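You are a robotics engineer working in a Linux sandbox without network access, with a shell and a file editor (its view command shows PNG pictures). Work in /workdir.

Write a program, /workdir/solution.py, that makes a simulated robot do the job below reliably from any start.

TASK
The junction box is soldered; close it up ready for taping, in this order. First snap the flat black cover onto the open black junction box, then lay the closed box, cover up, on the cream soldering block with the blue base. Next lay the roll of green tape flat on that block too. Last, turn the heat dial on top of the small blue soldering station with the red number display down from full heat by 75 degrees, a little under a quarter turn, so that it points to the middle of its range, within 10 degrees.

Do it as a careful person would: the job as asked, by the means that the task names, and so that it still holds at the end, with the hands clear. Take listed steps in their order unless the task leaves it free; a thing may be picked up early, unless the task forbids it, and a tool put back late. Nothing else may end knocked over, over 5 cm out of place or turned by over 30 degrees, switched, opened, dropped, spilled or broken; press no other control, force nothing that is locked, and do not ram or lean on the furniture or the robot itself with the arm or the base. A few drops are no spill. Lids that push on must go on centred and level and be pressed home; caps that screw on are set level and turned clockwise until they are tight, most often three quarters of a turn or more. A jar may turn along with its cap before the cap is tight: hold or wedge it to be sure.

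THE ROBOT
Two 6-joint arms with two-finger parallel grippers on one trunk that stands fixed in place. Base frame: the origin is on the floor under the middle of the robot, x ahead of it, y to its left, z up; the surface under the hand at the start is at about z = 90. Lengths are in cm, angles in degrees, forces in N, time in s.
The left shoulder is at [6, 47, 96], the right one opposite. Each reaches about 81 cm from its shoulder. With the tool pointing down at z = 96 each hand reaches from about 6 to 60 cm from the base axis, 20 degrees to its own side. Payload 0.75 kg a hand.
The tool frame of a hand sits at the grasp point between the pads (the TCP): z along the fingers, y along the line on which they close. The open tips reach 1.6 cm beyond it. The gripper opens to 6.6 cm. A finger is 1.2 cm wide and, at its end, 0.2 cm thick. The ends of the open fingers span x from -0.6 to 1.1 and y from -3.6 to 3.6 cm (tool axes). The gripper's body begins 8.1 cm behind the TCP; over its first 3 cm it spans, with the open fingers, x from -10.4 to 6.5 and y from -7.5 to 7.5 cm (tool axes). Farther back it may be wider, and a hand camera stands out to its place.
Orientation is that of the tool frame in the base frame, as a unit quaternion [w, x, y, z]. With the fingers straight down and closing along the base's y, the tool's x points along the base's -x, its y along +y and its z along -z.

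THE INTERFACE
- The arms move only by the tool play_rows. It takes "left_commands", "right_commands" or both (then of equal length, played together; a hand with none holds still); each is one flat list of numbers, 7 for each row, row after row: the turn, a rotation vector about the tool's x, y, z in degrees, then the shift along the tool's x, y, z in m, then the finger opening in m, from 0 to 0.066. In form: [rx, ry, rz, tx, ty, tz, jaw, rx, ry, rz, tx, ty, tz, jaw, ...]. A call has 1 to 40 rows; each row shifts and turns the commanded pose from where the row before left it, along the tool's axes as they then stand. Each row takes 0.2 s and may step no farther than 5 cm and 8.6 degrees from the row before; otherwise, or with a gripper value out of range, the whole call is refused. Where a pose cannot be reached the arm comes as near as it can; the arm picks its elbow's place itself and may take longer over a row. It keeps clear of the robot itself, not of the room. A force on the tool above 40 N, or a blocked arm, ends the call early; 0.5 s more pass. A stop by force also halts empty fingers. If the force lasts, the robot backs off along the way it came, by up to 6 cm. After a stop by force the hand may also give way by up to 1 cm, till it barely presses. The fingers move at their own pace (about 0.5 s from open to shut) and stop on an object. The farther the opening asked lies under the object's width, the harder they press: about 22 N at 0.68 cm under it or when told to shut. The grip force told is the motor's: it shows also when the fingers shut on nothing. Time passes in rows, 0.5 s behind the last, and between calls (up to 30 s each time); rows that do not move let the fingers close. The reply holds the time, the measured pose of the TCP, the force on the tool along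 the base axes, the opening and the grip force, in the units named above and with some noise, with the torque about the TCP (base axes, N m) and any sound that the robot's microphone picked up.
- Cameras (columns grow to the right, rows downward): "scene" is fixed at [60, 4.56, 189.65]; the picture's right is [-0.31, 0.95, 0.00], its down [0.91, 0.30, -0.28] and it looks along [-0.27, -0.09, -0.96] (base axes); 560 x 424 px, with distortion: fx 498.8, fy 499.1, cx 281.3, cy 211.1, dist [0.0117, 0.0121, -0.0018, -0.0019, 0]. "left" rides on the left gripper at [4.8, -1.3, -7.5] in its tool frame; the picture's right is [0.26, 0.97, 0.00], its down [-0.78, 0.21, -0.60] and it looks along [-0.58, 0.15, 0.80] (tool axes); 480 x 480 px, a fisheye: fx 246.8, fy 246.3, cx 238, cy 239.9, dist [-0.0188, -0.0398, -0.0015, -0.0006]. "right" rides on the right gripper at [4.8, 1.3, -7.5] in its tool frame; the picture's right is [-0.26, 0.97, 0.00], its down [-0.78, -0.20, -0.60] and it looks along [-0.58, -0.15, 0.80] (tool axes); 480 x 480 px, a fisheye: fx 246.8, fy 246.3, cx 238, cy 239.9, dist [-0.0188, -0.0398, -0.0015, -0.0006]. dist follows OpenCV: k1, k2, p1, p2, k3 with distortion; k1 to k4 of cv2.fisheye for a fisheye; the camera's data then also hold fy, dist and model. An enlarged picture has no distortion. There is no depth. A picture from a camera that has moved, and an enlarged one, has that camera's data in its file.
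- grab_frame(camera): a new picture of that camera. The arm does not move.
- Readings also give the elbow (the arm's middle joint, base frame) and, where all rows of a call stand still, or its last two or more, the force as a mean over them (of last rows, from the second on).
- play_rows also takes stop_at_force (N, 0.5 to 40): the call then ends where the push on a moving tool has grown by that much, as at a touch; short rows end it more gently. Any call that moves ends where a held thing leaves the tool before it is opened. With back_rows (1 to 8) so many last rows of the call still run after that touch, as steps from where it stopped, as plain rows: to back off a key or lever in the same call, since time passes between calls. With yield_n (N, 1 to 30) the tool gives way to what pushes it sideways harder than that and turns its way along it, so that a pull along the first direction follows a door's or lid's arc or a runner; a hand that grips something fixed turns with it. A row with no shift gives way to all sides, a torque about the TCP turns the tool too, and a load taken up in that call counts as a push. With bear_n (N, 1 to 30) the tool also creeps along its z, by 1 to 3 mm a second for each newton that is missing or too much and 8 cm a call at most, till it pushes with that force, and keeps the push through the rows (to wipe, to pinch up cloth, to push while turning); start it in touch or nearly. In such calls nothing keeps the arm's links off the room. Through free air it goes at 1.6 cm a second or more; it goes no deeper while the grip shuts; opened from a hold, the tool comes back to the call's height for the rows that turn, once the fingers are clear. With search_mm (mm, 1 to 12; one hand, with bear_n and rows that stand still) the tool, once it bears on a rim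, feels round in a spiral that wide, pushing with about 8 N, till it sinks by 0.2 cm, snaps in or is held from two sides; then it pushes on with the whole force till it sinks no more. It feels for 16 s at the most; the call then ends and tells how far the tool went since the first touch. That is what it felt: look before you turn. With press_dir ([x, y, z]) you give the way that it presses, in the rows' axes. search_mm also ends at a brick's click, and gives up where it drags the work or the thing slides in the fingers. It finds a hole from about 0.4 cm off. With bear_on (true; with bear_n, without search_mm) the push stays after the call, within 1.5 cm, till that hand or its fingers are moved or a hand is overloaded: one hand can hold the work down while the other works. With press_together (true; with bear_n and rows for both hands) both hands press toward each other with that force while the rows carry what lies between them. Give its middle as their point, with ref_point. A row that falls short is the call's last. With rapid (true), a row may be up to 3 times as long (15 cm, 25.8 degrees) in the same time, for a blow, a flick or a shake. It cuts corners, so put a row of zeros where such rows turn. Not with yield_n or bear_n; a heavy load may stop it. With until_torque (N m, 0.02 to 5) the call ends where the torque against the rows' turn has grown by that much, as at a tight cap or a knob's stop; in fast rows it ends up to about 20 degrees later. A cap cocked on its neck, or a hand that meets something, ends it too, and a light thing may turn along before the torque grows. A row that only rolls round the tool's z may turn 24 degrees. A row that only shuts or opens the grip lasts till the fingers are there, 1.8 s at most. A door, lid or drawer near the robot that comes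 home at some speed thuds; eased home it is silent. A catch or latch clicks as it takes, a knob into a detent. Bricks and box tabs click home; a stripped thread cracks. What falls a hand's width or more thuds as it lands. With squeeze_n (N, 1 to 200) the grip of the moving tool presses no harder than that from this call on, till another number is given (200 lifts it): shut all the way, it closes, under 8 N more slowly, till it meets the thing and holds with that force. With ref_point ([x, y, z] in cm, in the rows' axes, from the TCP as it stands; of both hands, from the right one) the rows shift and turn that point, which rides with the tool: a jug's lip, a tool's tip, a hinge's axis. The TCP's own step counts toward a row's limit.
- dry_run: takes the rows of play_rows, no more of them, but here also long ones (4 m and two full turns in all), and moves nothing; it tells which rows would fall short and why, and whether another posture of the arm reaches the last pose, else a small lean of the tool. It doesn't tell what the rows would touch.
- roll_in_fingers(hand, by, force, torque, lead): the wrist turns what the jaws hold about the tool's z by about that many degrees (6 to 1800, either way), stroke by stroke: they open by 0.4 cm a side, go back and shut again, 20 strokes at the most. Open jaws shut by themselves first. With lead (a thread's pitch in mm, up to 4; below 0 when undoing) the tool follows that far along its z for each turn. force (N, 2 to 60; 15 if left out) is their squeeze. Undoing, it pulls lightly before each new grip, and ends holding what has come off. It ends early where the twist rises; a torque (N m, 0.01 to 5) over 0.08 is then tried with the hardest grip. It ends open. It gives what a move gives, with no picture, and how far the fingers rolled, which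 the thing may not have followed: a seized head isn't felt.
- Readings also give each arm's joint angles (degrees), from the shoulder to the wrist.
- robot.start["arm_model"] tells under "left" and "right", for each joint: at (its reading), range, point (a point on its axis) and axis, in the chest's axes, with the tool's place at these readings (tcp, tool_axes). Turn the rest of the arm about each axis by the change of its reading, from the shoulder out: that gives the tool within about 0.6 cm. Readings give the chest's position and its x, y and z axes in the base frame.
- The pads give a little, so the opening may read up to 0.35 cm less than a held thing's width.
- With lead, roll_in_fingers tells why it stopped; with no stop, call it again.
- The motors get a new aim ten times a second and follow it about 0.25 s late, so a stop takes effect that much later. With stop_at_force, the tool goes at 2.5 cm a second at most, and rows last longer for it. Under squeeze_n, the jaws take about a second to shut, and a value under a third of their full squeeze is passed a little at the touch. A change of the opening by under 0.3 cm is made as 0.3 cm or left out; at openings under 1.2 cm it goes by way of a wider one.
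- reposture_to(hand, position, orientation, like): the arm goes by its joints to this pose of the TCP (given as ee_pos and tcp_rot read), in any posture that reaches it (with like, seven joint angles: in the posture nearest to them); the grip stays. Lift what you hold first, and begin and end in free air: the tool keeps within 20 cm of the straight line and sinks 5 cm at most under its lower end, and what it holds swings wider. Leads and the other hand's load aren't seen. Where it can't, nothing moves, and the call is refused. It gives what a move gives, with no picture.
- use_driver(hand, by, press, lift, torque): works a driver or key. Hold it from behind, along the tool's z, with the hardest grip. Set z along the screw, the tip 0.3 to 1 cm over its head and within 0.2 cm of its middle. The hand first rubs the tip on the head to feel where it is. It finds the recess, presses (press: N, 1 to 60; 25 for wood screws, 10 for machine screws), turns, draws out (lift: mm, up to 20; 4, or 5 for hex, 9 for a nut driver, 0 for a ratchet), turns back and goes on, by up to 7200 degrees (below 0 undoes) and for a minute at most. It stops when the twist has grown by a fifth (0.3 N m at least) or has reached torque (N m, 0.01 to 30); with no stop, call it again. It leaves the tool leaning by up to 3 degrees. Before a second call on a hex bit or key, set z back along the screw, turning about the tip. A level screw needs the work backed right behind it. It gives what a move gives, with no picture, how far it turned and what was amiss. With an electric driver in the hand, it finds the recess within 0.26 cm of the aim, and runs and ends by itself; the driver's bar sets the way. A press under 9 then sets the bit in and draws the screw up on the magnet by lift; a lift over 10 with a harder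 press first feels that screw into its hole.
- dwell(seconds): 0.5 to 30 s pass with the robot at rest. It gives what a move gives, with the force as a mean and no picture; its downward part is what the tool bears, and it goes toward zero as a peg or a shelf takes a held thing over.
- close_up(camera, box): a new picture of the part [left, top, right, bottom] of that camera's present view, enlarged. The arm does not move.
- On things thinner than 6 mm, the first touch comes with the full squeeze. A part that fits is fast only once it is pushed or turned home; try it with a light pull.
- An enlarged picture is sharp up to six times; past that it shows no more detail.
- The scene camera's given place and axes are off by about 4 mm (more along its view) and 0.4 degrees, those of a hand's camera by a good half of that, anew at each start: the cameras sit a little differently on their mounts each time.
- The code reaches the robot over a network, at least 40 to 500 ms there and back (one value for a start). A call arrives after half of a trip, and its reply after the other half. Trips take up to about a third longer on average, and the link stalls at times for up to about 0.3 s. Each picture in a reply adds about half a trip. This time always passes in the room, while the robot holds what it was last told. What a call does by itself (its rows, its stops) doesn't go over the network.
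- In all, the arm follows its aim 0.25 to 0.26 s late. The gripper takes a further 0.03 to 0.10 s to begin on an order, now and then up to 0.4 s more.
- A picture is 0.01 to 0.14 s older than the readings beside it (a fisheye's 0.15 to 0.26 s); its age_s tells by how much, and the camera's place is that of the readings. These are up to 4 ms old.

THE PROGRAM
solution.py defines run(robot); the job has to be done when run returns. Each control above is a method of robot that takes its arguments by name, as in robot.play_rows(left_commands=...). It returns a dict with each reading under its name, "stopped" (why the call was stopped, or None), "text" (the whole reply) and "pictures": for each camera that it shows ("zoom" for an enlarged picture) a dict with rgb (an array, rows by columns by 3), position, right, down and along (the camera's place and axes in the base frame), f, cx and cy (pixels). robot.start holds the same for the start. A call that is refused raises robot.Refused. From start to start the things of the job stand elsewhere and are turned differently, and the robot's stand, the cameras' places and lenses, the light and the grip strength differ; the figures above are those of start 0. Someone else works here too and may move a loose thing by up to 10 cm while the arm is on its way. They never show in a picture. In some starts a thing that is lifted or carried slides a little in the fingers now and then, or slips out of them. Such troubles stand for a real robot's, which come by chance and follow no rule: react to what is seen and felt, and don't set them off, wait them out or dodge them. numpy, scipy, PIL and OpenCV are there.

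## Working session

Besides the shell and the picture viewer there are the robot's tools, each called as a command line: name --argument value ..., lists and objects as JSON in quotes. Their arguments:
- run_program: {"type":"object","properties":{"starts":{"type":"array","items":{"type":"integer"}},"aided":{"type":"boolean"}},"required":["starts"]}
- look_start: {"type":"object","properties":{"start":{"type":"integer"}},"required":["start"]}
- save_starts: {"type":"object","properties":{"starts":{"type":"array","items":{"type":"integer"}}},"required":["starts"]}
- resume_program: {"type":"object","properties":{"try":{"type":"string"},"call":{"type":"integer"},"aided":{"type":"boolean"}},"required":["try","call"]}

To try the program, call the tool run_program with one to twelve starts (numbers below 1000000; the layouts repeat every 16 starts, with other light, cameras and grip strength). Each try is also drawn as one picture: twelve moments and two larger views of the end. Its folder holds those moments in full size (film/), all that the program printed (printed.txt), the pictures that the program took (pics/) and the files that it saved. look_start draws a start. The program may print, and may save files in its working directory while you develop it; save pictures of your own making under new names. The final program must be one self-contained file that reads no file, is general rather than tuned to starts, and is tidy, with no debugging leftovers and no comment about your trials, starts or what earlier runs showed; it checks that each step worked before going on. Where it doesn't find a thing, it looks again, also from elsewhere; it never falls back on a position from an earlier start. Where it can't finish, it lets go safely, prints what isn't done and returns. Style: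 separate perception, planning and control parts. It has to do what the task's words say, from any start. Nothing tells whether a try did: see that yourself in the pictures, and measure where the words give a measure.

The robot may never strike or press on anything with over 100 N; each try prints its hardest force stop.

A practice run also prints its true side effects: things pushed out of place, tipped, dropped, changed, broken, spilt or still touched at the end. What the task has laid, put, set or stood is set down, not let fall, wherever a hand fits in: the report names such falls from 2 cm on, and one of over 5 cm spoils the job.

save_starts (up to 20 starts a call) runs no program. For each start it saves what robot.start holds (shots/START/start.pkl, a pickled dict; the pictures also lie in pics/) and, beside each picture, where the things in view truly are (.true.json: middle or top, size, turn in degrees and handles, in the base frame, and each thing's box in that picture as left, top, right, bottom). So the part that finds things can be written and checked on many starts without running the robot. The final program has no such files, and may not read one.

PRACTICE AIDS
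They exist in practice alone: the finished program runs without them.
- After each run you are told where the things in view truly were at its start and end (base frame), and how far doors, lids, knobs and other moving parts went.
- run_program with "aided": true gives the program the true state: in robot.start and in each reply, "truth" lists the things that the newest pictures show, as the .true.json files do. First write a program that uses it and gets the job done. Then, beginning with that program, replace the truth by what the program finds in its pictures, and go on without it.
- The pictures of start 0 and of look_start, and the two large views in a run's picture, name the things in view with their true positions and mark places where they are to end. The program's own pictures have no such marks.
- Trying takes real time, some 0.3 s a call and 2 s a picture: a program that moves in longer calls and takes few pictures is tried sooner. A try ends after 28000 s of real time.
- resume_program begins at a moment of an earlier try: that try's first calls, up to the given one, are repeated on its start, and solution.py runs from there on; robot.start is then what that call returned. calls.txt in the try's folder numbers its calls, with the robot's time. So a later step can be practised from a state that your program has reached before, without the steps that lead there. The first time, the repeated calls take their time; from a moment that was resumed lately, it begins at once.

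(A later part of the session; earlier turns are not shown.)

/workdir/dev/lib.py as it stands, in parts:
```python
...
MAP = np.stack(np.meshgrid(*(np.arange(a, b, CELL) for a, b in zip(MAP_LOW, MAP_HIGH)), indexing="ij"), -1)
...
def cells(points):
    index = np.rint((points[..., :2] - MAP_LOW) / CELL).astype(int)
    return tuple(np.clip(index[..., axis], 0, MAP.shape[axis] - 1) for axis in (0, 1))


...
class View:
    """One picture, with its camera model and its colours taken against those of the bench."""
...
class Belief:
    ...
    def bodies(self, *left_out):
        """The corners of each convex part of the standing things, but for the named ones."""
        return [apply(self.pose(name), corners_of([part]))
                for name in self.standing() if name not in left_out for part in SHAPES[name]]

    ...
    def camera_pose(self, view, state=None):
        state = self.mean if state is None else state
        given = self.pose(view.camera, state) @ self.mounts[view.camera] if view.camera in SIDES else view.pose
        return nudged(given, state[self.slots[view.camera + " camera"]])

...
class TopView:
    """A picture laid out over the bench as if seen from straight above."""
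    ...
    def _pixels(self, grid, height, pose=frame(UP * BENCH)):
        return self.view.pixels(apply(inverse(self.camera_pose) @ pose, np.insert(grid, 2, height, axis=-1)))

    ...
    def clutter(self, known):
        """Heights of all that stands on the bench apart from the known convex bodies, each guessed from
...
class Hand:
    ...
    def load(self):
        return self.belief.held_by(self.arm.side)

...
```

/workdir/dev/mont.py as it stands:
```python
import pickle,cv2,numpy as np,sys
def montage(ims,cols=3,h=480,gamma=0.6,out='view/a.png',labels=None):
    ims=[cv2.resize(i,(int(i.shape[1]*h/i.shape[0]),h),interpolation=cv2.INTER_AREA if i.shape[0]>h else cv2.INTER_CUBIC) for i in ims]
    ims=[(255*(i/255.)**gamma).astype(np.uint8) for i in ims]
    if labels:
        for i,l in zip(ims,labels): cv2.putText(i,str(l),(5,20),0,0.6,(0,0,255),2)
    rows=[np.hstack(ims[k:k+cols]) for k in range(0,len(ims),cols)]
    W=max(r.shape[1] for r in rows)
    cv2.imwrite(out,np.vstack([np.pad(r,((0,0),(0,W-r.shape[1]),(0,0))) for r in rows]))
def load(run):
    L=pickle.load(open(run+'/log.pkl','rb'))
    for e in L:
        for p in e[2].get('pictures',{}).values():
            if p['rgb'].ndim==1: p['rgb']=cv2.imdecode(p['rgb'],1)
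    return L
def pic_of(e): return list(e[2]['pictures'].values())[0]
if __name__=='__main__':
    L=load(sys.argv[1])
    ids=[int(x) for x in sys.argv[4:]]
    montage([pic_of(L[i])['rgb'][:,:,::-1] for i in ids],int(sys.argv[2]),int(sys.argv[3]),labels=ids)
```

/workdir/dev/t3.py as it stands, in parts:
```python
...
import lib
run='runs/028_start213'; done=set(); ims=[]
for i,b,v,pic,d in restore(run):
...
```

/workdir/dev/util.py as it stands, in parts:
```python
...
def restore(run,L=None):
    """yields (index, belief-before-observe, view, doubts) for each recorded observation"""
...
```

```bash
cd /workdir && cat src/p5_top.py; cat dev/rec.py; cat dev/build.sh; cat dev/o.py; cat dev/util.py; cat dev/ed.py
```

```text
# ======================================================================================
# Perception: maps of the bench
# ======================================================================================


def oblong(length, width, middle=0.0):
    return lambda x, y: (np.abs(x - middle) <= length / 2) & (np.abs(y) <= width / 2)


def ring(inner, outer):
    return lambda x, y: (np.hypot(x, y) >= inner) & (np.hypot(x, y) <= outer)


def without(region, *holes):
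    return lambda x, y: region(x, y) & ~np.any([hole(x, y) for hole in holes], axis=0)


def terminals(x, y):
    return oblong(1.1, 1.2, 1.4)(np.abs(x), y)


def points_in(region, step):
    x, y = np.mgrid[-128:129, -128:129] * step
    return np.stack([x, y, 0 * x], -1)[region(x, y)]


@cache
def samples_of(region, count=48):
    """Points spread evenly over the region."""
    points = points_in(region, 0.11)
    return points[(np.arange(count) * 0.618034 % 1 * len(points)).astype(int)]


@cache
def sole_of(name, margin):
    """Points spread under a loose thing, out to a margin round it."""
    if name == "tape":
        return points_in(ring(0, TAPE_RADIUS + margin), (TAPE_RADIUS + margin) / 4.2)
    x, y = np.meshgrid(np.linspace(-1, 1, 9) * (3.6 + margin), np.linspace(-1, 1, 5) * (1.9 + margin))
    gland = [] if name == "cover" else [(4.9 + margin, aside * (0.7 + margin), 0) for aside in (-1, 0, 1)]
    return np.array([*zip(x.ravel(), y.ravel(), 0 * x.ravel()), *gland])


def outline(length, width, height, weight):
    """The pattern of an oblong's four edges."""
    return [(0.6 * weight, "edge along", height, lambda x, y: oblong(length - 0.6, 0.24)(x, np.abs(y) - width / 2)),
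            (0.4 * weight, "edge across", height, lambda x, y: oblong(0.24, width - 0.6, length / 2)(np.abs(x), y))]


def cover_face(height):
    """The pattern of the cover: a plain dark oblong with a line of white print."""
    plain = without(oblong(6.2, 2.8), oblong(5.6, 1.7))
    return [(0.2, "dark", height, plain), (-0.5, "edge", height, plain), (0.35, "print", height, oblong(4.2, 0.3)),
            *outline(7.3, 3.9, height, 0.45)]


GLAND = [(0.15, "dark", 0.8, oblong(0.9, 0.9, 4.35)), (-0.1, "dark", 0.8, oblong(0.9, 0.9, -4.35))]
PANEL = without(oblong(13.8, 12.8, 3.5), oblong(4.5, 10, 6.5))

# How each thing looks from above: the period of its heading, and its features. Each of these is given as
# weight, kind, height and region. A perfect fit scores about 1.
Pattern = namedtuple("Pattern", "period features")
PATTERNS = {
    "tape": Pattern(1, [(1.0, "green", 1.9, ring(2.2, 2.9)), (-0.5, "green", 1.9, ring(0, 1.4)),
                        (-0.5, "green", 1.0, ring(4.0, 4.6))]),
    "block": Pattern(180, [(0.3, "cream", 2.0, oblong(19.5, 11.5)), (-0.7, "blue", 2.0, oblong(20, 12)),
                           (0.8, "blue", 0.4, without(oblong(22.7, 14.7), oblong(21.6, 13.5)))]),
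    "box": Pattern(360, [(0.45, "black", 1.2, without(oblong(6.7, 3.3), oblong(5.2, 2.2))),
                         (-0.6, "black", 0.4, terminals), *outline(7.0, 3.6, 1.2, 0.45), *GLAND]),
    "cover": Pattern(180, cover_face(0.7)),
    "closed box": Pattern(360, cover_face(2.07) + GLAND),
    "station": Pattern(360, [(0.7, "dark", PANEL_HEIGHT, PANEL), (-0.4, "blue", PANEL_HEIGHT, PANEL),
                             (0.6, "red", 10.3, oblong(2.6, 7.6, 6.5)),
                             (-0.3, "dark", PANEL_HEIGHT, without(oblong(18, 17, 3.5), oblong(15.5, 14.5, 3.5)))]),
}


class TopView:
    """A picture laid out over the bench as if seen from straight above."""

    REACH = 64  # cells from the middle of the largest pattern to its rim

    def __init__(self, view, camera_pose):
        self.view, self.camera_pose = view, camera_pose

    def _pixels(self, grid, height, pose=frame(UP * BENCH)):
        return self.view.pixels(apply(inverse(self.camera_pose) @ pose, np.insert(grid, 2, height, axis=-1)))

    def _feature(self, kind, pixels):
        """A function of a thing's heading that tells, from 0 to 1, how clearly each cell of a grid shows
        that kind of feature."""
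        seen, light = self.view.holds(pixels), cv2.GaussianBlur(self.view.sample("light", pixels), (0, 0), 0.7)
        slope = np.stack(np.gradient(light, CELL), -1) * seen[..., None]
        if kind in ("edge along", "edge across"):
            def edge(heading):
                axes = turn(UP * (heading + 90 * (kind == "edge along")))[:2, :2].astype(np.float32)
                return ramp(np.abs(slope @ axes) @ np.float32([1, -1]), 0.05, 0.25)
            return edge
        if kind == "edge":
            shares = ramp(np.linalg.norm(slope, axis=-1), 0.1, 0.3)
        elif kind == "print":
            shares = ramp(cv2.morphologyEx(light, cv2.MORPH_TOPHAT, disc(0.75)), 0.02, 0.08) * seen
        else:
            shares = np.where(seen, self.view.share(kind, pixels), np.float32(0.3))
        return lambda heading: shares

    def likeness(self, name, pose):
        grid = np.moveaxis(np.mgrid[-self.REACH:self.REACH, -self.REACH:self.REACH], 0, -1) * CELL
        return sum(weight * self._feature(kind, self._pixels(grid, height, pose))(0)[region(*grid.T).T].mean()
                   for weight, kind, height, region in PATTERNS[name].features)

    def candidates(self, name, near=None, count=5):
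        """The poses on the bench at which the thing fits best, the best first. Those far from near count less."""
        period, features = PATTERNS[name]
        maps = [self._feature(kind, self._pixels(MAP, height)) for _, kind, height, _ in features]
        best, headings = np.full(MAP.shape[:2], -np.inf), np.zeros(MAP.shape[:2])
        for heading in range(0, period, 6):
            scores = 0
            for shares, (weight, _, _, region) in zip(maps, features):
                offsets = np.rint(samples_of(region) @ turn(UP * heading).T / CELL).astype(int) + self.REACH
                windows = sliding_window_view(np.pad(shares(heading), self.REACH), best.shape)
                scores = scores + weight / len(offsets) * sum(windows[x, y] for x, y, _ in offsets)
            headings, best = np.where(scores > best, heading, headings), np.maximum(scores, best)
        if near is not None:
            best -= 0.3 * ramp(np.linalg.norm(MAP - near, axis=-1), 8, 30)
        self.last_scores = []  # DEV
        for _ in range(count):
            cell = np.unravel_index(np.argmax(best), best.shape)
            if best[cell] < 0.35:
                return
            self.last_scores.append(best[cell])  # DEV
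            yield upright((*MAP[cell], BENCH), headings[cell])
            best[np.linalg.norm(MAP - MAP[cell], axis=-1) < 2.0] = -np.inf

    def not_bench(self):
        """The cells that the picture does not show as bare bench."""
        pixels = self._pixels(MAP, 0)
        tinted = np.max([self.view.share(colour, pixels) for colour in ("dark", "blue", "green", "light")], 0) > 0.5
        edged = ndimage.gaussian_gradient_magnitude(self.view.sample("light", pixels), 0.7) > 0.03
        return tinted | edged | ~self.view.holds(pixels)

    def clutter(self, known):
        """Heights of all that stands on the bench apart from the known convex bodies, each guessed from
        the area that it covers. What the picture does not show counts as tall."""
        odd, eye = self.not_bench().astype(np.uint8), self.camera_pose[:3, 3]
        for corners in known:
            shadow = eye + (corners - eye) * (BENCH - eye[2]) / (corners[:, 2:] - eye[2])
            odd[cv2.dilate(footprint(shadow), disc(1.0)) > 0] = 0
        odd = cv2.morphologyEx(odd, cv2.MORPH_CLOSE, disc(0.5))
        odd = (odd | (self._areas(1 - odd) < 45)) & (self._areas(odd) + 9 * (1 - odd) > 8)
        bulky = cv2.morphologyEx(odd, cv2.MORPH_OPEN, disc(1.5))
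        free = self._areas(1 - bulky)
        bench = (MAP > np.percentile(MAP[free == free.max()], 1, axis=0) + 1).all(-1)
        heights = np.interp(self._areas(bulky & bench), (70, 110, 350, 450), (4.3, 7.5, 7.5, 17))
        return cv2.erode(np.where(bench, np.where(bulky, heights, odd), 0.5), disc(0.25))

    @staticmethod
    def _areas(mask):
        labels = ndimage.label(mask)[0]
        return np.bincount(labels.ravel())[labels] * (labels > 0) * CELL ** 2



import pickle, traceback, time
np.set_printoptions(precision=2, suppress=True, linewidth=200)
DBG = open('debug.txt', 'w')
class Rec:
    def __init__(s, robot):
        s._r = robot; s.start = robot.start; s.Refused = robot.Refused; s.log = [('start', {}, robot.start)]
    def __getattr__(s, name):
        f = getattr(s._r, name)
        def g(**kw):
            r = f(**kw); s.log.append((name, kw, r))
            if r.get('heard') or r.get('stopped'): dbg('!!', r.get('heard'), r.get('stopped'))
            return r
        return g
    def save(s):
        for e in s.log:
            for p in e[2].get('pictures', {}).values():
                if p['rgb'].ndim == 3: p['rgb'] = cv2.imencode('.jpg', p['rgb'], [1, 96, cv2.IMWRITE_JPEG_SAMPLING_FACTOR, cv2.IMWRITE_JPEG_SAMPLING_FACTOR_444])[1].ravel()
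        pickle.dump(s.log, open('log.pkl', 'wb')); pickle.dump(SNAPS, open('beliefs.pkl', 'wb'))
SNAPS = []
def dbg(*a): print(len(REC.log) - 1, *a, file=DBG, flush=True)
def fm(m): return ' '.join(f"{k.replace(' fingers','F')}:{v.hits}/{v.misses}/{v.blanks}" for k,v in m.items() if sum(v))
def pp(p): return f"({p[0,3]:.2f},{p[1,3]:.2f},{p[2,3]:.2f} h{heading_of(p[:3,0]):.0f} t{tilt_of(p):.0f})"
def hook(cls, name, after=None, before=None):
    f = cls[name] if isinstance(cls, dict) else getattr(cls, name)
    def g(*a, **k):
        c = before(*a, **k) if before else None
        r = f(*a, **k)
        if after: after(r, c, *a, **k)
        return r
    if isinstance(cls, dict): cls[name] = g
    else: setattr(cls, name, g)
def _b(b, v, d={}, *more):
    SNAPS.append((len(REC.log) - 1, b.mean.copy(), b.cov.copy(), dict(b.slots), {k: (t.parent, t.anchor) for k, t in b.things.items()}, d, v.white))
    return b.pose(v.camera) if v.camera in SIDES else None
hook(Belief, 'observe', before=_b, after=lambda r, c, b, v, d={}, *more: dbg('  see', v.camera, list(d), fm(r[1]), 'RUNG%d' % b.last_rank[0] * (b.last_rank[0] > 0), 'NO' * bool(r[0]), 'chi %.0f' % getattr(b, 'last_fit', [0] * 4)[3], difference(c, b.pose(v.camera)) if c is not None else '', ('held', b.mean[b.slots[b.held_by(v.camera)]]) if b.held_by(v.camera) else ''))
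hook(Eyes, '_verify', lambda r, c, e, n, *a: dbg(' verify', n, r, '%.2f' % e.last_likeness, pp(e.belief.pose(n))))
hook(Eyes, 'dial_angle', lambda r, c, e: dbg('DIAL', r and round(r, 1), 'true', [t.get('now') for t in REC.log[-1][2].get('truth', []) if 'heat dial' in t['name']]))
hook(Arm, 'move', lambda r, c, a, *p, **k: dbg('    mv', a.side[0], p[-1][:3, 3], 'err', a.pose[:3, 3] - p[-1][:3, 3], 'bend', np.round(a.chain.bends(a.pose)), 'F', a.reply[a.side + '_force'], a.gap))
hook(Arm, 'press', lambda r, c, a, f: dbg('    press', f, a.pose[:3, 3], a.reply[a.side + '_force']))
hook(Arm, 'grip', lambda r, c, a, f: dbg('    grip', f, a.gap))
def _pl(t): return f"cost {t.cost:.1f} {t.side} lean {180 - tilt_of(t.grasp.pose):.0f} x {apply(t.grasp.pose, FINGERTIP)[0]:.0f} open {t.grasp.opening:.1f} to {pp(t.place)}"
hook(Planner, 'closing', lambda r, c, *a: dbg('PLAN', r.name, _pl(r)))
hook(Planner, 'to_block', lambda r, c, *a: dbg('PLAN', r.name, _pl(r)))
hook(Planner, 'place_for', lambda r, c, *a: dbg('PLAN aside', pp(r)))
hook(globals(), 'plan_dial', lambda r, c, *a: dbg('PLAN dial', r[0], round(heading_of(r[1][:3, 2])), round(180 - tilt_of(r[1]))))
hook(globals(), 'plan_carry', lambda r, c, *a: dbg('  way', *[p[:3, 3] for p in r]))
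hook(Setback, '__init__', lambda r, c, s, t: dbg('SETBACK', t))
_run = run
def run(robot):
    global REC
    REC = Rec(robot); t = time.process_time()
    try: globals().get('go', _run)(REC)
    except Exception: print(traceback.format_exc()[-700:]); dbg(traceback.format_exc())
    finally: REC.save(); dbg('cpu', time.process_time() - t)
#!/bin/bash
# usage: build.sh [extra dev file ...]
cd /workdir; cat src/p*.py > dev/lib.py; cat dev/lib.py "$@" > solution.py
from util import *
# o.py run cols h ids : overlay of predicted (yellow) and fitted outlines
run=sys.argv[1]; ids=[int(a) for a in sys.argv[4:]]; ims={}
for i,b,v,pic,d in restore(run):
    if i in ids and i not in ims:
        v=v(); pre=b._outlines(v,list(b.things),b.mean); m=b.observe(v,d)[1]; print(i,fm(m)); im=overlay(b,v,pic)
        for o in pre:
            for p in o.pixels: cv2.circle(im,tuple(np.round((p+.5)*2).astype(int)),1,(0,255,255),-1)
        ims[i]=im
montage(list(ims.values()),int(sys.argv[2]),int(sys.argv[3]),labels=list(ims))
import sys,pickle,json,time; sys.path.insert(0,'/workdir/dev')
from lib import *
from mont import *
np.set_printoptions(precision=2,suppress=True,linewidth=200)
NAMES=dict(box='middle junction box', cover='middle junction box lid', tape='insulating tape', block='soldering block')
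def true_poses(truth):
    T = {t['name']: t for t in truth if 'centre' in t}; out = {}
    for k, n in NAMES.items():
        if n in T:
            t = T[n]; out[k] = upright(np.array([*t['centre'][:2], t['foot_top_z'][0]]) - (0.75*toward(t['yaw']) if k == 'box' else 0), t['yaw'])
    if 'soldering heat dial' in T: out['station']=upright([*T['soldering heat dial']['centre'][:2],90],0)
    return out
def shot(i):
    st=pickle.load(open(f'/workdir/shots/{i}/start.pkl','rb'))
    return st,true_poses(sum([json.load(open(f'/workdir/shots/{i}/pics/000_{c}.true.json'))['things'] for c in ('scene','left','right')],[]))
def overlay(b,view,pic,scale=2):
    im=cv2.resize(pic['rgb'][:,:,::-1].copy(),None,fx=scale,fy=scale,interpolation=cv2.INTER_CUBIC)
    if getattr(b,'last_fit',None):
        outs,hit,blank,_=b.last_fit; P=np.vstack([o.pixels for o in outs])
        for p,h,k in zip(P,hit,blank):
            cv2.circle(im,tuple(np.round((p+0.5)*scale*16-8).astype(int)),20,(0,255,0) if h else (255,0,0) if k else (0,0,255),-1,cv2.LINE_AA,4)
    return im
def fm(m): return ' '.join(f"{k.replace(' fingers','F')}:{v.hits}/{v.misses}" for k,v in m.items() if v.hits+v.misses)
def restore(run,L=None):
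    """yields (index, belief-before-observe, view, doubts) for each recorded observation"""
    L=L or load(run); S=pickle.load(open(run+'/beliefs.pkl','rb'))
    for i,mean,cov,slots,things,d,white in S:
        b=Belief(L[0][2])
        last=[e[2] for e in L[:i+1] if 'left_ee_pos' in e[2]][-1]
        for side in SIDES:
            w,x,y,z=last[side+'_tcp_rot']; read=frame(last[side+'_ee_pos'],Rotation.from_quat([x,y,z,w]).as_matrix())
            b.set_posture(side,b.chains[side].solve(read,np.array(last[side+'_joint angles'])[Chain.MOVING]),last[side+'_finger_gap'])
        b.mean,b.cov,b.slots=mean.copy(),cov.copy(),dict(slots)
        for k,(p,a) in things.items():
            if k in SHAPES: b.things[k]=Thing(SHAPES[k],p,a)
        cam,pic=list(L[i][2]['pictures'].items())[0] if L[i][2].get('pictures') else (None,None)
        yield i,b,(lambda cam=cam,pic=pic,white=white: View('scene' if cam=='zoom' else cam,pic,white)),pic,d

def cached(f,want=lambda i,names,held:True):
    st,out=pickle.load(open(f,'rb')); b=None
    for i,cam,mean,cov,slots,things,joints,gaps,pic,names in out:
        if not want(i,names,any(p==cam and k in SHAPES for k,(p,a) in things.items())): continue
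        b=b or Belief(st); b.things={}
        b.mean,b.cov,b.slots=mean.copy(),cov.copy(),dict(slots)
        for s in SIDES: b.set_posture(s,joints[s],gaps[s])
        b.mean,b.cov=mean.copy(),cov.copy()
        for k,(p,a) in things.items():
            if k in SHAPES: b.things[k]=Thing(SHAPES[k],p,a)
        yield i,b,View(cam,pic),pic,names
def sub(f,*pairs):
    f='/workdir/'+f; s=open(f).read()
    for a,b in pairs:
        assert s.count(a)==1,(f,a,s.count(a))
        s=s.replace(a,b)
    open(f,'w').write(s)
def cut(f,a,b,new=''):
    f='/workdir/'+f; s=open(f).read(); i=s.index(a); j=s.index(b,i) if b else len(s); open(f,'w').write(s[:i]+new+s[j:]); return s[i:j]
```

```bash
cd /workdir && cat dev/l.sh dev/s.sh; bash dev/l.sh runs/037_start554 0 75 220 | head -120
```

```text
#!/bin/bash
# l.sh run from to
awk -v a=$2 -v b=$3 '$1>=a && $1<=b' $1/debug.txt | sed -e 's/  */ /g' -e "s/('held', array(/H/" -e 's/\[ /[/g' -e 's/, /,/g' -e 's/0\.\([0-9]\)/.\1/g;s/\([0-9]\)\.\([0-9]*\)XX//' >/dev/null
awk -v a=$2 -v b=$3 '$1>=a && $1<=b' $1/debug.txt | sed -e 's/  */ /g' -e "s/('held', array(/H/" -e 's/\[ /[/g' -e 's/, /,/g' -e 's/ bend \[[^]]*\]//' | cut -c1-${4:-200}
#!/bin/bash
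for r in "$@"; do echo "== $r"; grep -E "PLAN|SETBACK|!!|gone|unclear|Error|NOTE" $r/debug.txt | sed -e 's/  */ /g' -e 's/array//g' | cut -c1-130; echo dial $(grep DIAL $r/debug.txt | awk '{print $3}'); done
1 mv l [26.69 11.45 112.57] err [-0.06 0.04 -0.05] F [-11.0,16.8,-13.8] 6.59
2 mv l [21.84 39.95 117.57] err [-0.43 0.49 0.24] F [7.8,-5.5,9.9] 6.59
3 see left ['left fingers'] leftF:48/0/0 chi 1 [0. 0. -0. -0. -0. 0.] 
4 mv r [31.06 -16.95 112.65] err [-0.01 -0.05 0.05] F [-11.4,-13.4,-13.4] 6.59
5 mv r [21.84 -39.95 117.57] err [-0.54 -0.37 0.24] F [7.9,5.2,8.5] 6.59
6 see right ['right fingers'] rightF:47/0/0 chi 1 [0. -0. 0. 0. 0. -0.] 
8 see scene ['block'] block:235/0/0 chi 1 
8 verify block there 1.10 (59.31,9.35,90.00 h88 t0)
9 see scene ['station'] station:159/0/0 chi 8 
9 verify station there 1.12 (72.88,-19.00,90.00 h0 t0)
11 see scene ['tape'] tape:89/0/0 chi 1 
11 verify tape there 1.00 (42.54,25.37,90.00 h-0 t0)
12 see scene ['box'] box:106/0/0 chi 1 
12 verify box there 1.00 (35.22,-7.15,90.00 h20 t0)
14 see scene ['cover'] box:105/0/1 cover:104/0/0 chi 0 
14 verify cover there 1.00 (36.96,-0.06,90.00 h90 t0)
14 PLAN cover cost 7.1 right lean 10 x 0 open 5.2 to (35.18,-7.17,91.37 h20 t0)
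15 mv r [36.96 0.49 99.81] err [0.11 0.16 -0.18] F [-16.2,-24.5,-8.6] 5.2
16 see right ['cover'] rightF:46/0/0 block:31/1/0 tape:20/7/0 box:43/0/0 cover:62/0/0 chi 16 [-0.49 0.13 0.3 2.8 3.7 -1.52] 
17 mv r [36.56 -0.2 94.81] err [0.2 0.03 0.07] F [15.8,22.5,3.9] 5.2
18 see right ['cover'] rightF:46/0/0 block:19/0/0 tape:15/10/0 box:63/0/0 cover:77/0/0 chi 9 [0.54 0.32 0.03 0.15 -0.17 -0.26] 
19 mv r [36.47 -0.42 92.99] err [0.09 -0.17 -0.63] F [3.0,4.8,7.0] 5.2
20 mv r [36.47 -0.42 92.99] err [-0.04 0.17 0.31] F [3.3,5.3,-5.8] 5.2
21 mv r [36.47 -0.42 92.99] err [-0. 0.01 0.16] F [17.1,21.8,2.3] 5.2
22 mv r [36.47 -0.42 91.91] err [0.13 0. 0.11] F [3.1,3.5,10.7] 5.22
23 see right [] rightF:46/0/0 block:11/0/0 tape:8/18/0 box:63/0/1 cover:93/0/0 chi 4 [0.07 -0.02 0.02 0.02 -0.17 -0.07] 
24 mv r [36.48 -0.42 91.81] err [0.14 -0.05 0.18] F [12.1,12.1,15.9] 5.22
25 mv r [36.48 -0.42 91.81] err [0.11 -0.08 0.18] F [-3.5,-7.5,5.9] 5.15
26 mv r [36.48 -0.42 91.81] err [0.19 0. 0.19] F [-14.4,-22.9,1.6] 5.22
27 grip 0.0 3.78
28 mv r [36.62 -0.15 93.8 ] err [-0.01 0.01 -0.13] F [-0.9,-1.8,-9.4] 3.78
29 see right ['cover'] rightF:26/0/0 block:16/0/0 tape:14/12/0 box:56/0/0 cover:77/0/0 chi 2 [-0.01 0.01 0.02 0.02 -0.04 -0.01] H[0.18,-0.19,-0.01,-0.04,-0.11,0.12]))
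29 way [36.6 -0.13 95.19] [36.23 -2.44 95.19] [35.73 -5.53 95.19] [35.35 -7.84 95.19] [35.35 -7.84 95.19]
30 mv r [35.35 -7.84 95.19] err [-0.42 -0.06 0.13] F [12.8,17.2,-0.9] 3.78
31 see right ['cover','box'] rightF:26/0/0 block:18/1/0 station:1/5/0 cover:63/0/0 NO chi 2 [0. 0. 0. 0. 0. 0.] H[0.18,-0.19,-0.01,-0.04,-0.11,0.12]))
31 SETBACK the box is not where it was
32 grip 0.0 3.78
33 PLAN aside (40.28,-20.21,90.00 h-10 t0)
34 mv r [34.87 -7.95 95.84] err [-0.12 -0.22 0.32] F [-0.7,-1.5,-9.3] 3.78
34 way [34.74 -8.17 96.16] [36.6 -11.8 96.16] [39.07 -16.64 96.16] [40.92 -20.28 96.16] [40.92 -20.28 93.82]
35 mv r [40.92 -20.28 93.82] err [-0.24 0.08 -0.41] F [3.2,3.1,7.7] 3.78
36 mv r [40.92 -20.28 92.72] err [-0.22 0.03 -0.39] F [2.3,3.5,7.0] 3.78
37 mv r [40.92 -20.28 92.72] err [0.07 0.13 0.07] F [-2.5,-0.7,-9.8] 3.78
38 mv r [40.92 -20.28 91.82] err [-0.07 0.18 0.13] F [2.6,1.6,11.5] 3.78
39 press 0 [40.84 -20.03 91.93] [10.2,8.9,4.3]
40 grip 5.25 5.25
41 mv r [40.82 -20.07 94.94] err [-0.04 0.05 0.03] F [-1.0,-1.0,-9.7] 5.28
42 mv r [21.84 -39.95 117.57] err [-0.39 -0.2 0.13] F [7.5,5.1,9.1] 6.58
44 see scene ['block'] block:241/0/0 chi 1 
44 verify block there 1.10 (58.52,9.12,90.00 h88 t0)
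45 see scene ['station'] station:159/0/0 chi 1 
45 verify station there 1.07 (72.58,-19.79,90.00 h0 t0)
47 see scene ['tape'] tape:88/0/1 chi 0 
47 verify tape there 1.00 (42.04,24.49,90.00 h-1 t0)
48 see scene ['box'] box:106/0/0 cover:38/0/2 chi 6 
48 verify box there 1.00 (34.85,-8.46,90.00 h20 t0)
50 see scene ['cover'] box:39/0/0 cover:98/0/4 chi 1 
50 verify cover there 0.79 (40.24,-19.48,90.00 h-4 t0)
50 PLAN box cost 9.4 right lean 10 x 0 open 5.0 to (37.84,-5.47,90.00 h80 t0)
51 mv r [35.36 -8.28 100.13] err [-0.08 0.11 -0.36] F [-1.5,-1.3,3.8] 4.98
52 see right ['box'] rightF:40/0/6 block:22/1/0 station:2/13/2 box:61/0/0 cover:19/1/2 chi 5 [-0.06 0.3 -0.1 0.43 0.47 0.01] 
53 mv r [35.35 -8.33 95.13] err [-0.12 0. -0.16] F [1.4,3.3,5.9] 4.98
54 see right ['box'] rightF:46/0/0 block:21/1/0 station:4/11/1 box:78/0/0 cover:9/1/2 chi 6 [0.13 -0.03 0.08 0.01 -0.23 -0.11] 
55 mv r [35.31 -8.33 93.94] err [0.06 -0.07 -0.09] F [1.6,2.7,6.0] 4.98
56 mv r [35.31 -8.33 92.23] err [-0.1 0.05 0.04] F [2.7,3.6,6.3] 4.98
57 see right [] rightF:45/0/1 block:20/1/0 station:0/10/2 box:91/0/1 cover:7/0/3 chi 6 [0.03 -0.01 0.09 0.1 -0.09 -0.06] 
58 grip 0.0 3.5
59 mv r [35.18 -8.29 93.88] err [-0.12 -0.1 -0.2 ] F [-1.2,-0.3,-9.0] 3.5
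60 see right ['box'] rightF:19/0/0 block:16/1/0 box:73/0/0 cover:7/2/2 chi 2 [0.02 0. -0.01 -0.04 -0.04 -0.02] H[-0.02,0.03,0.02,-0.17,0.8 ,-0.03]))
60 way [35.04 -8.39 93.87] [35.89 -7.38 93.87] [37.03 -6.02 93.87] [37.88 -5.01 93.87] [37.88 -5.01 93.87]
61 mv r [37.88 -5.01 93.87] err [-0.08 0.15 0.13] F [-15.2,-16.8,-5.3] 3.5
62 see right ['box'] rightF:19/0/0 block:8/0/0 tape:12/11/0 box:72/0/1 chi 1 [-0.07 0.06 -0.05 0.02 -0.29 -0.15] H[-0.02,0.03,0.02,-0.12,1.1 ,-0.15]))
63 mv r [37.87 -5.02 92.78] err [-0.09 0.09 -0.02] F [2.7,3.4,6.0] 3.5
64 mv r [37.87 -5.02 91.88] err [0.03 0.09 0.31] F [4.4,6.2,11.3] 3.5
65 press 0 [37.91 -4.95 92.2 ] [-7.3,-7.7,-3.6]
66 grip 5.0 5.01
67 mv r [37.96 -4.95 95.24] err [0.16 -0.02 -0.16] F [-0.9,-1.1,-9.1] 5.01
68 mv r [21.84 -39.95 117.57] err [-0.59 -0.5 0.41] F [8.0,5.5,10.1] 6.59
70 see scene ['block'] block:241/0/0 chi 0 
70 verify block there 1.10 (58.55,8.67,90.00 h88 t0)
71 see scene ['station'] station:159/0/0 chi 1 
71 verify station there 1.07 (72.64,-20.28,90.00 h0 t0)
73 see scene ['tape'] tape:87/0/2 chi 0 
73 verify tape there 1.00 (42.10,24.04,90.00 h-1 t0)
74 see scene ['box'] box:106/0/0 chi 1 
74 verify box there 1.00 (38.10,-5.42,90.00 h80 t0)
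```

```bash
cd /workdir && bash dev/build.sh dev/rec.py && python3 dev/o.py runs/037_start554 3 480 217 219 255
```

```text
217 rightF:43/0 block:0/7 station:66/28 closed box:3/0
219 rightF:13/0 station:45/48
255 rightF:42/1 block:0/8 station:62/32 tape:0/3 closed box:4/0
```

View /workdir/view/a.png

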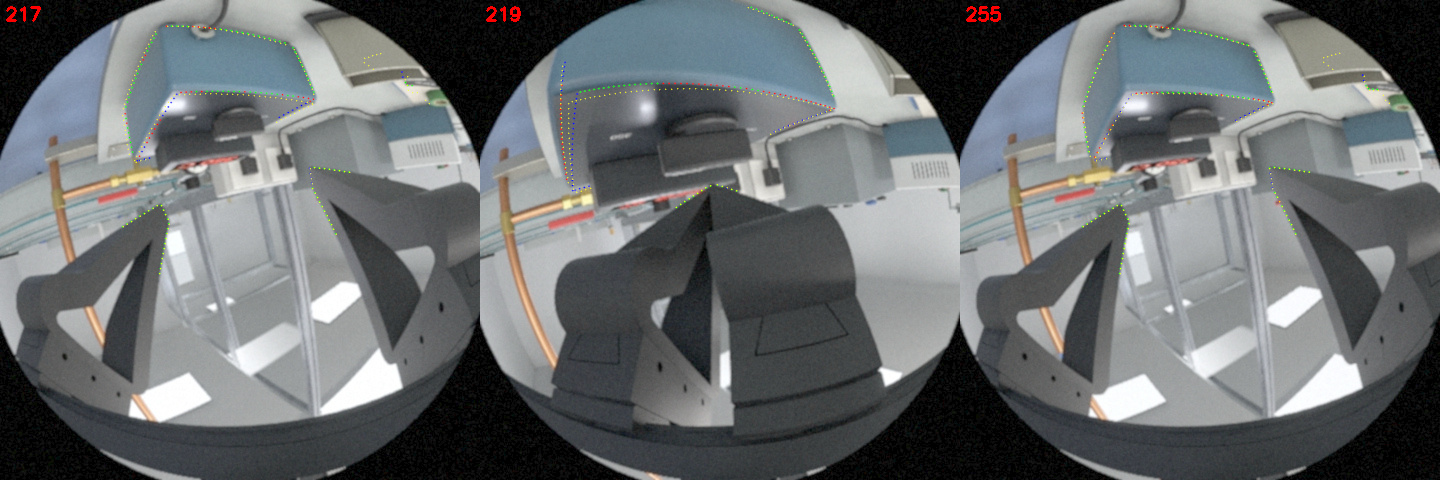

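```bash
cd /workdir && bash dev/l.sh runs/037_start554 205 330 200 | grep -E "see right|SETBACK|DIAL|PLAN|verify station" | head -60
```

```text
205 verify station there 1.07 (72.55,-20.82,90.02 h-1 t0)
214 DIAL -75.1 true [75.0]
215 DIAL -75.1 true [75.0]
215 PLAN dial right 40 64
217 see right ['station'] rightF:43/0/4 block:0/7/0 station:69/22/23 closed box:3/1/1 chi 16 [0. -0.33 -0.35 -0.4 -0.68 1.44] 
219 see right ['station'] rightF:13/0/1 station:75/25/36 RUNG1 NO chi 11 [0. 0. 0. 0. 0. 0.] 
219 SETBACK the station is not where it was
224 verify station there 1.07 (72.65,-20.65,90.03 h-0 t0)
233 DIAL -75.1 true [75.0]
234 DIAL -75.1 true [75.0]
234 PLAN dial right 40 64
236 see right ['station'] rightF:42/1/4 block:0/7/0 station:69/21/25 tape:0/2/0 closed box:2/0/2 chi 3 [0.02 -0.03 -0.01 0.01 -0.09 -0.27] 
238 see right ['station'] rightF:14/0/0 station:72/21/35 RUNG1 NO chi 9 [0. 0. 0. 0. 0. 0.] 
238 SETBACK the station is not where it was
243 verify station there 1.07 (72.65,-20.60,90.05 h-0 t0)
252 DIAL -75.1 true [75.0]
253 DIAL -75.1 true [75.0]
253 PLAN dial right 40 64
255 see right ['station'] rightF:42/1/4 block:0/8/0 station:67/33/14 tape:1/1/0 closed box:4/1/1 NO chi 9 [0. 0. 0. 0. 0. 0.] 
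255 SETBACK the station is not where it was
260 verify station there 1.07 (72.64,-20.60,90.05 h-0 t0)
269 DIAL -75.1 true [75.0]
270 DIAL -75.1 true [75.0]
270 PLAN dial right 40 64
272 see right ['station'] rightF:44/0/3 block:0/6/0 station:73/30/12 closed box:4/0/1 chi 4 [-0.04 0.03 -0.06 -0.26 -0.01 -0.23] 
274 see right ['station'] rightF:14/0/0 station:72/23/35 RUNG1 NO chi 11 [0. 0. 0. 0. 0. 0.] 
274 SETBACK the station is not where it was
279 verify station there 1.07 (72.64,-20.57,90.07 h-0 t0)
288 DIAL -75.0 true [75.0]
289 DIAL -75.0 true [75.0]
289 PLAN dial right 40 64
291 see right ['station'] rightF:41/1/5 block:0/7/0 station:73/24/18 tape:0/1/0 closed box:3/1/0 chi 2 [0.01 0.21 0.1 0.81 -0.11 -0.03] 
293 see right ['station'] rightF:14/0/0 station:70/24/35 chi 9 [-0.12 -0.17 0.16 -0.27 0.23 -0.11] 
300 DIAL -60.8 true [60.8]
302 DIAL -27.0 true [26.9]
304 DIAL -13.2 true [13.3]
306 DIAL -3.7 true [3.2]
308 DIAL -0.5 true [0.7]
315 verify station there 1.07 (72.63,-20.52,90.09 h-0 t0)
324 DIAL 0.5 true [-0.6]
```

```bash
cd /workdir && cat > dev/c554.py <<'EOF'
from util import *
run='runs/037_start554'; L=load(run)
ims=[]
for i,b,v,pic,d in restore(run,L):
    if i==14: bb=b
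    if i==31: b31=b
sc=[(i,e[2]['pictures']['scene']) for i,e in enumerate(L) if e[0]=='grab_frame' and 'scene' in e[2]['pictures']]
print([i for i,_ in sc][:8])
p=dict(sc)[13]; v=View('scene',p); tv=TopView(v,bb.camera_pose(v)); cl=tv.clutter(bb.bodies())
px=tv._pixels(MAP,0).astype(np.float32); top=cv2.remap(p['rgb'][:,:,::-1].copy(),px,None,cv2.INTER_LINEAR)
o=top.copy(); o[cl>0]=(0.5*o[cl>0]+(0,127,127)); o[cl>1.5]=(0.5*top[cl>1.5]+(0,0,127))
c=cells(np.array([40.28,-20.21,0])); cv2.circle(o,(int(c[1]),int(c[0])),3,(255,0,0),-1)
ims=[cv2.resize(o,None,fx=2,fy=2), dict(sc)[43]['rgb'][:,:,::-1].copy(), L[33][2]['pictures']['right']['rgb'][:,:,::-1].copy()]
montage(ims,3,500)
EOF
cd dev && sed -i "s#run='runs#run='/workdir/runs#" c554.py && python3 c554.py
```

```text
[7, 10, 13, 43, 46, 49, 69, 72]
```

View /workdir/view/a.png

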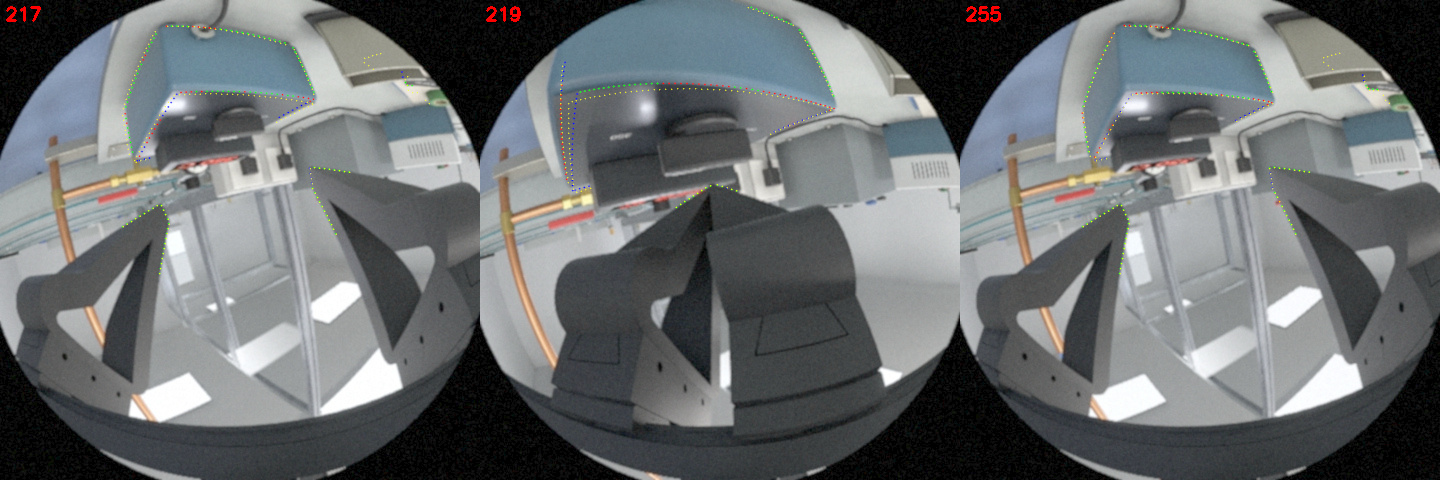

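```bash
cd /workdir && cat dev/mont.py && python3 dev/c554.py && ls -la view/a.png
```

```text
import pickle,cv2,numpy as np,sys
def montage(ims,cols=3,h=480,gamma=0.6,out='view/a.png',labels=None):
    ims=[cv2.resize(i,(int(i.shape[1]*h/i.shape[0]),h),interpolation=cv2.INTER_AREA if i.shape[0]>h else cv2.INTER_CUBIC) for i in ims]
    ims=[(255*(i/255.)**gamma).astype(np.uint8) for i in ims]
    if labels:
        for i,l in zip(ims,labels): cv2.putText(i,str(l),(5,20),0,0.6,(0,0,255),2)
    rows=[np.hstack(ims[k:k+cols]) for k in range(0,len(ims),cols)]
    W=max(r.shape[1] for r in rows)
    cv2.imwrite(out,np.vstack([np.pad(r,((0,0),(0,W-r.shape[1]),(0,0))) for r in rows]))
def load(run):
    L=pickle.load(open(run+'/log.pkl','rb'))
    for e in L:
        for p in e[2].get('pictures',{}).values():
            if p['rgb'].ndim==1: p['rgb']=cv2.imdecode(p['rgb'],1)
    return L
def pic_of(e): return list(e[2]['pictures'].values())[0]
if __name__=='__main__':
    L=load(sys.argv[1])
    ids=[int(x) for x in sys.argv[4:]]
    montage([pic_of(L[i])['rgb'][:,:,::-1] for i in ids],int(sys.argv[2]),int(sys.argv[3]),labels=ids)
[7, 10, 13, 43, 46, 49, 69, 72]
-rw-r--r-- 1 agent agent 1162297 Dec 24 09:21 view/a.png
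```

View /workdir/view/a.png

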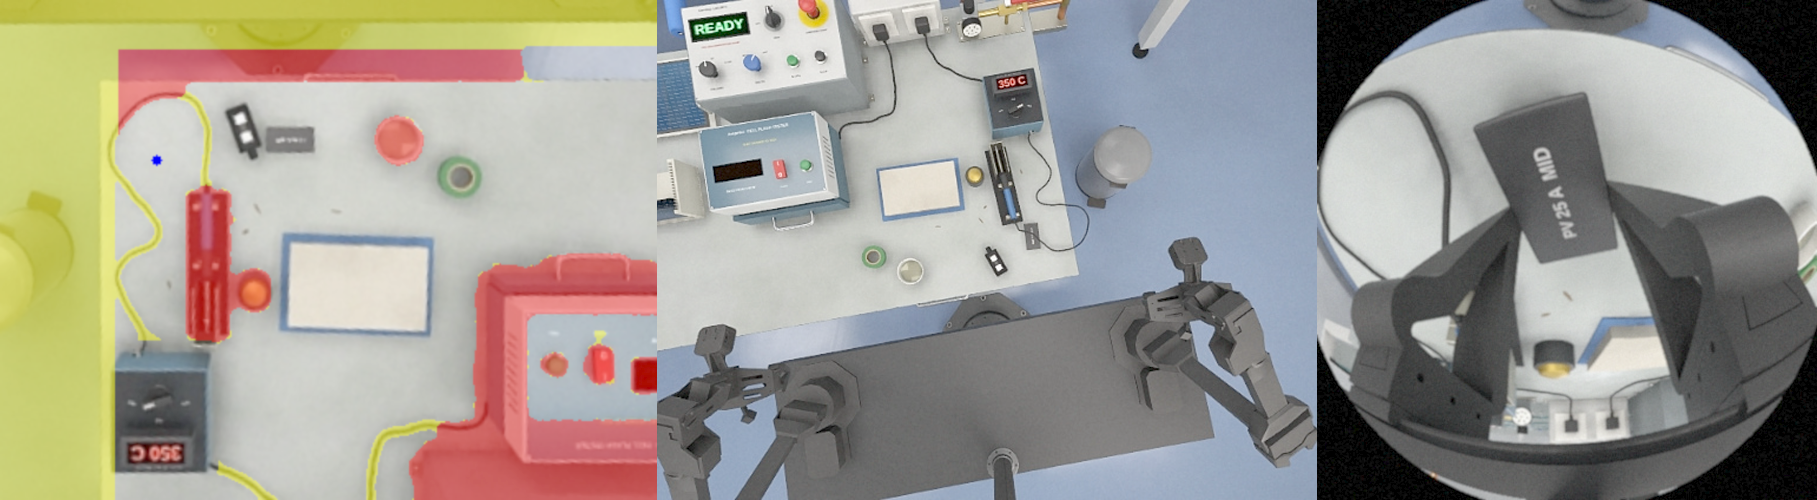

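```bash
cd /workdir && bash dev/l.sh runs/037_start554 75 213 170 | grep -vE " mv |block there|station there|see scene \['(block|station|tape)|way|tape there" | head -70; head -30 dev/t5.py dev/t6.py; ls dev
```

```text
76 see scene ['cover'] box:27/0/0 cover:99/0/3 chi 0 
76 verify cover there 0.79 (40.17,-19.52,90.00 h-4 t0)
76 PLAN cover cost 0.5 right lean 10 x 0 open 5.2 to (38.10,-5.42,91.37 h80 t0)
78 see right ['cover'] rightF:32/0/14 station:31/12/12 box:21/1/0 cover:57/0/2 chi 13 [-0.16 0.03 -0.12 0.64 0.27 0.22] 
80 see right ['cover'] rightF:38/0/8 station:30/17/6 box:13/0/0 cover:76/0/2 chi 2 [0.01 -0.08 0. 0.02 -0. -0.1 ] 
83 see right [] rightF:46/0/0 station:16/24/6 box:3/0/1 cover:89/0/3 chi 31 [0.11 -0.23 0.02 -0.16 0. 0.2 ] 
87 grip 0.0 3.81
89 see right ['cover'] rightF:21/0/5 station:25/6/2 box:11/0/0 cover:66/1/8 chi 16 [-0.07 0.1 -0.02 -0.22 0.03 -0.15] H[0.48,-0.15,-0.01,0.07,0.58,-1.67]))
91 see right ['cover','box'] rightF:20/0/2 block:10/0/0 tape:13/10/0 box:24/0/3 cover:42/0/1 chi 9 [0.18 -0.14 0.16 -0.49 -0.23 -0.33] H[0.5 ,-0.17,-0.04,-1.1 ,0.7 ,-1.95
95 see right ['cover','box'] rightF:24/0/2 block:8/0/0 tape:8/15/0 box:15/0/0 cover:57/0/1 chi 8 [0.07 0.01 -0.01 -0.19 0.05 0.02] H[0.5 ,-0.17,-0.04,-1.4 ,0.7 ,-1.91]))
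100 press 12 [38.08 -5.01 93.51] [6.4,5.8,11.6]
101 !! snap None
101 press 18 [37.99 -5.2 93.39] [6.7,5.1,16.7]
102 press 0 [38.02 -5.18 93.44] [-8.0,-10.4,-3.7]
103 grip 5.25 5.3
111 see scene ['closed box'] closed box:114/0/3 chi 1 
111 verify closed box there 0.83 (38.18,-5.11,90.00 h81 t0)
111 PLAN closed box cost 2.2 left lean 40 x 0 open 5.2 to (58.34,5.66,92.00 h148 t0)
113 see left ['closed box'] leftF:41/0/5 station:2/17/0 closed box:66/0/2 chi 2 [-0.55 -0.2 -0.48 0.97 -2.78 -2.21] 
115 see left ['closed box'] leftF:42/0/4 station:1/5/0 closed box:85/0/4 chi 5 [-0.13 -0.08 -0.04 -0.21 0.18 0.37] 
118 see left [] leftF:38/1/7 station:0/6/0 closed box:84/2/10 chi 1 [-0.02 -0. 0.04 0.08 -0.03 0.09] 
120 !! pop None
120 grip 0.0 3.86
122 see left ['closed box'] leftF:7/0/19 station:3/10/0 closed box:21/13/10 RUNG2 NO chi 6 [0. 0. 0. 0. 0. 0.] H[0.,0.,0.,0.,0.,0.]))
122 SETBACK the closed box is not where it was
123 grip 0.0 3.86
124 PLAN aside (36.21,-2.18,90.00 h81 t0)
134 press 0 [42.72 2.04 92.63] [27.1,-11.6,1.9]
135 grip 5.15 5.15
143 see scene ['closed box'] closed box:63/14/39 chi 3 
143 verify closed box there 0.71 (39.81,0.21,90.00 h87 t0)
143 PLAN closed box cost 2.2 left lean 40 x 0 open 5.2 to (58.41,5.52,91.99 h148 t0)
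145 see left ['closed box'] leftF:42/3/1 block:14/4/0 station:16/8/0 closed box:69/0/2 chi 18 [-0.58 0.01 0.45 -0.27 0.27 -0.65] 
147 see left ['closed box'] leftF:31/0/15 block:23/0/0 station:1/0/0 closed box:79/2/7 chi 9 [0.11 0.02 0.01 0.05 0.17 0.01] 
155 see left [] leftF:31/0/4 block:22/1/0 closed box:82/0/7 chi 3 [0.01 -0.01 0.04 -0.18 0. 0.12] 
158 grip 0.0 3.78
160 see left ['closed box'] leftF:20/0/1 block:24/0/0 station:6/0/0 closed box:32/4/34 chi 4 [-0. 0.04 -0.03 0. 0.02 0.04] H[-0.25,-0.27,0.02,0.08,0.25,-0.78]))
162 see left ['closed box'] leftF:10/0/0 block:38/0/0 station:9/0/2 closed box:41/1/5 RUNG2 chi 29 [0.5 0.26 -0.12 0.48 2.04 0.43] H[1.03,-0.19,0.4 ,0.62,-30.6 ,0.65]))
166 press 0 [57.93 5.52 94.11] [6.6,-6.2,-1.6]
167 grip 5.15 5.17
175 see scene ['closed box'] block:222/0/0 closed box:64/48/0 NO chi 7 
175 verify closed box unclear -0.13 (58.35,5.27,92.01 h148 t0)
176 see scene ['closed box'] block:208/0/0 closed box:63/48/1 NO chi 2 
176 verify closed box unclear 0.90 (58.49,4.53,92.01 h150 t0)
177 see scene ['closed box'] block:151/0/0 closed box:27/51/34 NO chi 2 
177 verify closed box gone 0.52 (60.21,3.55,92.01 h150 t0)
178 see scene ['closed box'] closed box:53/11/52 NO chi 0 
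178 verify closed box unclear 0.64 (40.25,1.00,90.00 h84 t0)
179 see scene ['closed box'] block:240/0/0 closed box:42/31/24 NO chi 2 
179 verify closed box unclear 0.54 (56.78,5.51,92.01 h-30 t0)
180 see scene ['closed box'] block:80/0/0 closed box:40/3/69 NO chi 1 
180 verify closed box unclear 0.51 (51.25,-8.75,90.00 h162 t0)
180 PLAN tape cost 1.9 left lean 26 x -1 open 3.6 to (57.93,13.38,91.99 h-18 t0)
182 see left ['tape'] leftF:43/0/0 block:17/0/0 station:4/1/0 tape:57/1/0 closed box:6/3/0 chi 7 [-0.15 -0.02 -0.53 0.01 -1.13 0.08] 
184 see left ['tape'] leftF:32/0/0 block:19/0/0 station:6/0/2 tape:65/0/0 closed box:6/2/2 chi 10 [-0.08 -0.02 0.02 0.26 0.24 0.02] 
191 see left [] leftF:22/0/0 block:20/0/0 station:3/1/2 tape:69/0/0 closed box:6/3/2 chi 5 [0.09 -0.06 0.02 0.09 -0.12 0.16] 
192 grip 0.0 1.44
194 see left ['tape'] leftF:6/0/0 block:6/0/0 tape:54/0/0 chi 6 [-0.03 0.01 -0.02 -0.02 -0.09 -0. ] H[0.12,-0.36,0.07,0.09,-0.58,-0.44]))
196 see left ['tape'] leftF:6/0/0 block:86/3/0 station:8/2/0 tape:53/0/0 closed box:1/8/0 chi 20 [0.3 0.27 0.4 -0.34 -0.55 0.03] H[0.13,-0.36,0.09,-0. ,-1.09,-0.09]))
199 press 0 [56.19 11.93 93.94] [4.9,-3.3,2.5]
200 grip 3.5500000000000003 3.5
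208 see scene ['closed box'] block:209/0/0 tape:84/0/0 closed box:63/48/1 NO chi 14 
208 verify closed box unclear 0.63 (58.54,4.78,92.01 h142 t0)
209 see scene ['closed box'] block:198/0/0 tape:76/0/0 closed box:61/51/1 NO chi 1 
209 verify closed box unclear 0.91 (58.50,4.53,92.00 h144 t0)
210 see scene ['closed box'] block:151/0/0 tape:67/0/0 closed box:26/51/35 NO chi 1 
210 verify closed box gone 0.60 (60.21,3.55,92.00 h150 t0)
211 see scene ['closed box'] closed box:52/11/53 NO chi 0 
211 verify closed box unclear 0.68 (40.25,1.00,90.00 h84 t0)
212 see scene ['closed box'] block:229/0/0 tape:90/0/0 closed box:30/52/25 NO chi 1 
==> dev/t5.py <==
from util import *
import glob
from multiprocessing import Pool
def job(f):
    rows=[]
    for i,b,v,pic,names in cached(f,lambda i,n,h:n!=['station'] and not ('022_start22' in f and i>195) and not ('210' in f and i>80) and i<200):
        held=b.held_by(v.camera); h0=inverse(b.pose(v.camera))@b.pose(held) if held else None
        no,m=b.observe(v,*[{n:b.play(n,*r) for n in names} for r in ((0,0),(0.25,4),(0.7,12))]); k,M=b.last_rank
        if k or no or max(flaw(m[n]) for n in names)>0.3:
            rows.append(f"{f[10:-4]} {i} {names} rung {k} {'NO' if no else ''} "+' | '.join(' '.join('%d/%d/%d'%x[n] for n in names) for x in M)+(f" {difference(h0,inverse(b.pose(v.camera))@b.pose(held)).round(1)}" if held else ''))
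    return rows
if __name__=='__main__':
    print('\n'.join(sum(Pool(2).map(job,sorted(glob.glob('dev/cache/*')),1),[])))

==> dev/t6.py <==
from util import *
ims=[];lab=[]
for a in sys.argv[3:]:
    r,k=a.split(':')
    for i,b,v,pic,names in cached(f'dev/cache/{r}.pkl',lambda i,n,h:i==int(k)):
        held=b.held_by(v.camera); m=b.observe(v,{n:(loose if n==held else lying)(0.04,0.6) for n in names})[1]; print(a,fm(m))
        ims.append(overlay(b,v,pic)[40:640,180:780]); lab.append(a)
montage(ims,int(sys.argv[1]),int(sys.argv[2]),labels=lab)
P.pkl
a2.py
a3.py
a4.py
a5.py
a6.py
a7.py
b1.py
b2.py
base.py
bench.pkl
build.sh
c554.py
cache
cache.py
cams.py
d.py
d.sh
d1.py
dialonly.py
e1.py
e2.py
e3.py
e4.py
e5.py
e6.py
e7.py
ed.py
f.py
final.py
fit0.py
fit2.py
fitdims.py
hide.py
inj.py
j1.py
j2.py
kin.py
l.sh
lag.py
lib.py
m.py
mkbench.py
mont.py
o.py
rec.py
s.sh
solution_v1.py
t1.py
t2.py
t3.py
t4.py
t5.py
t6.py
t7.py
tr.py
util.py
```

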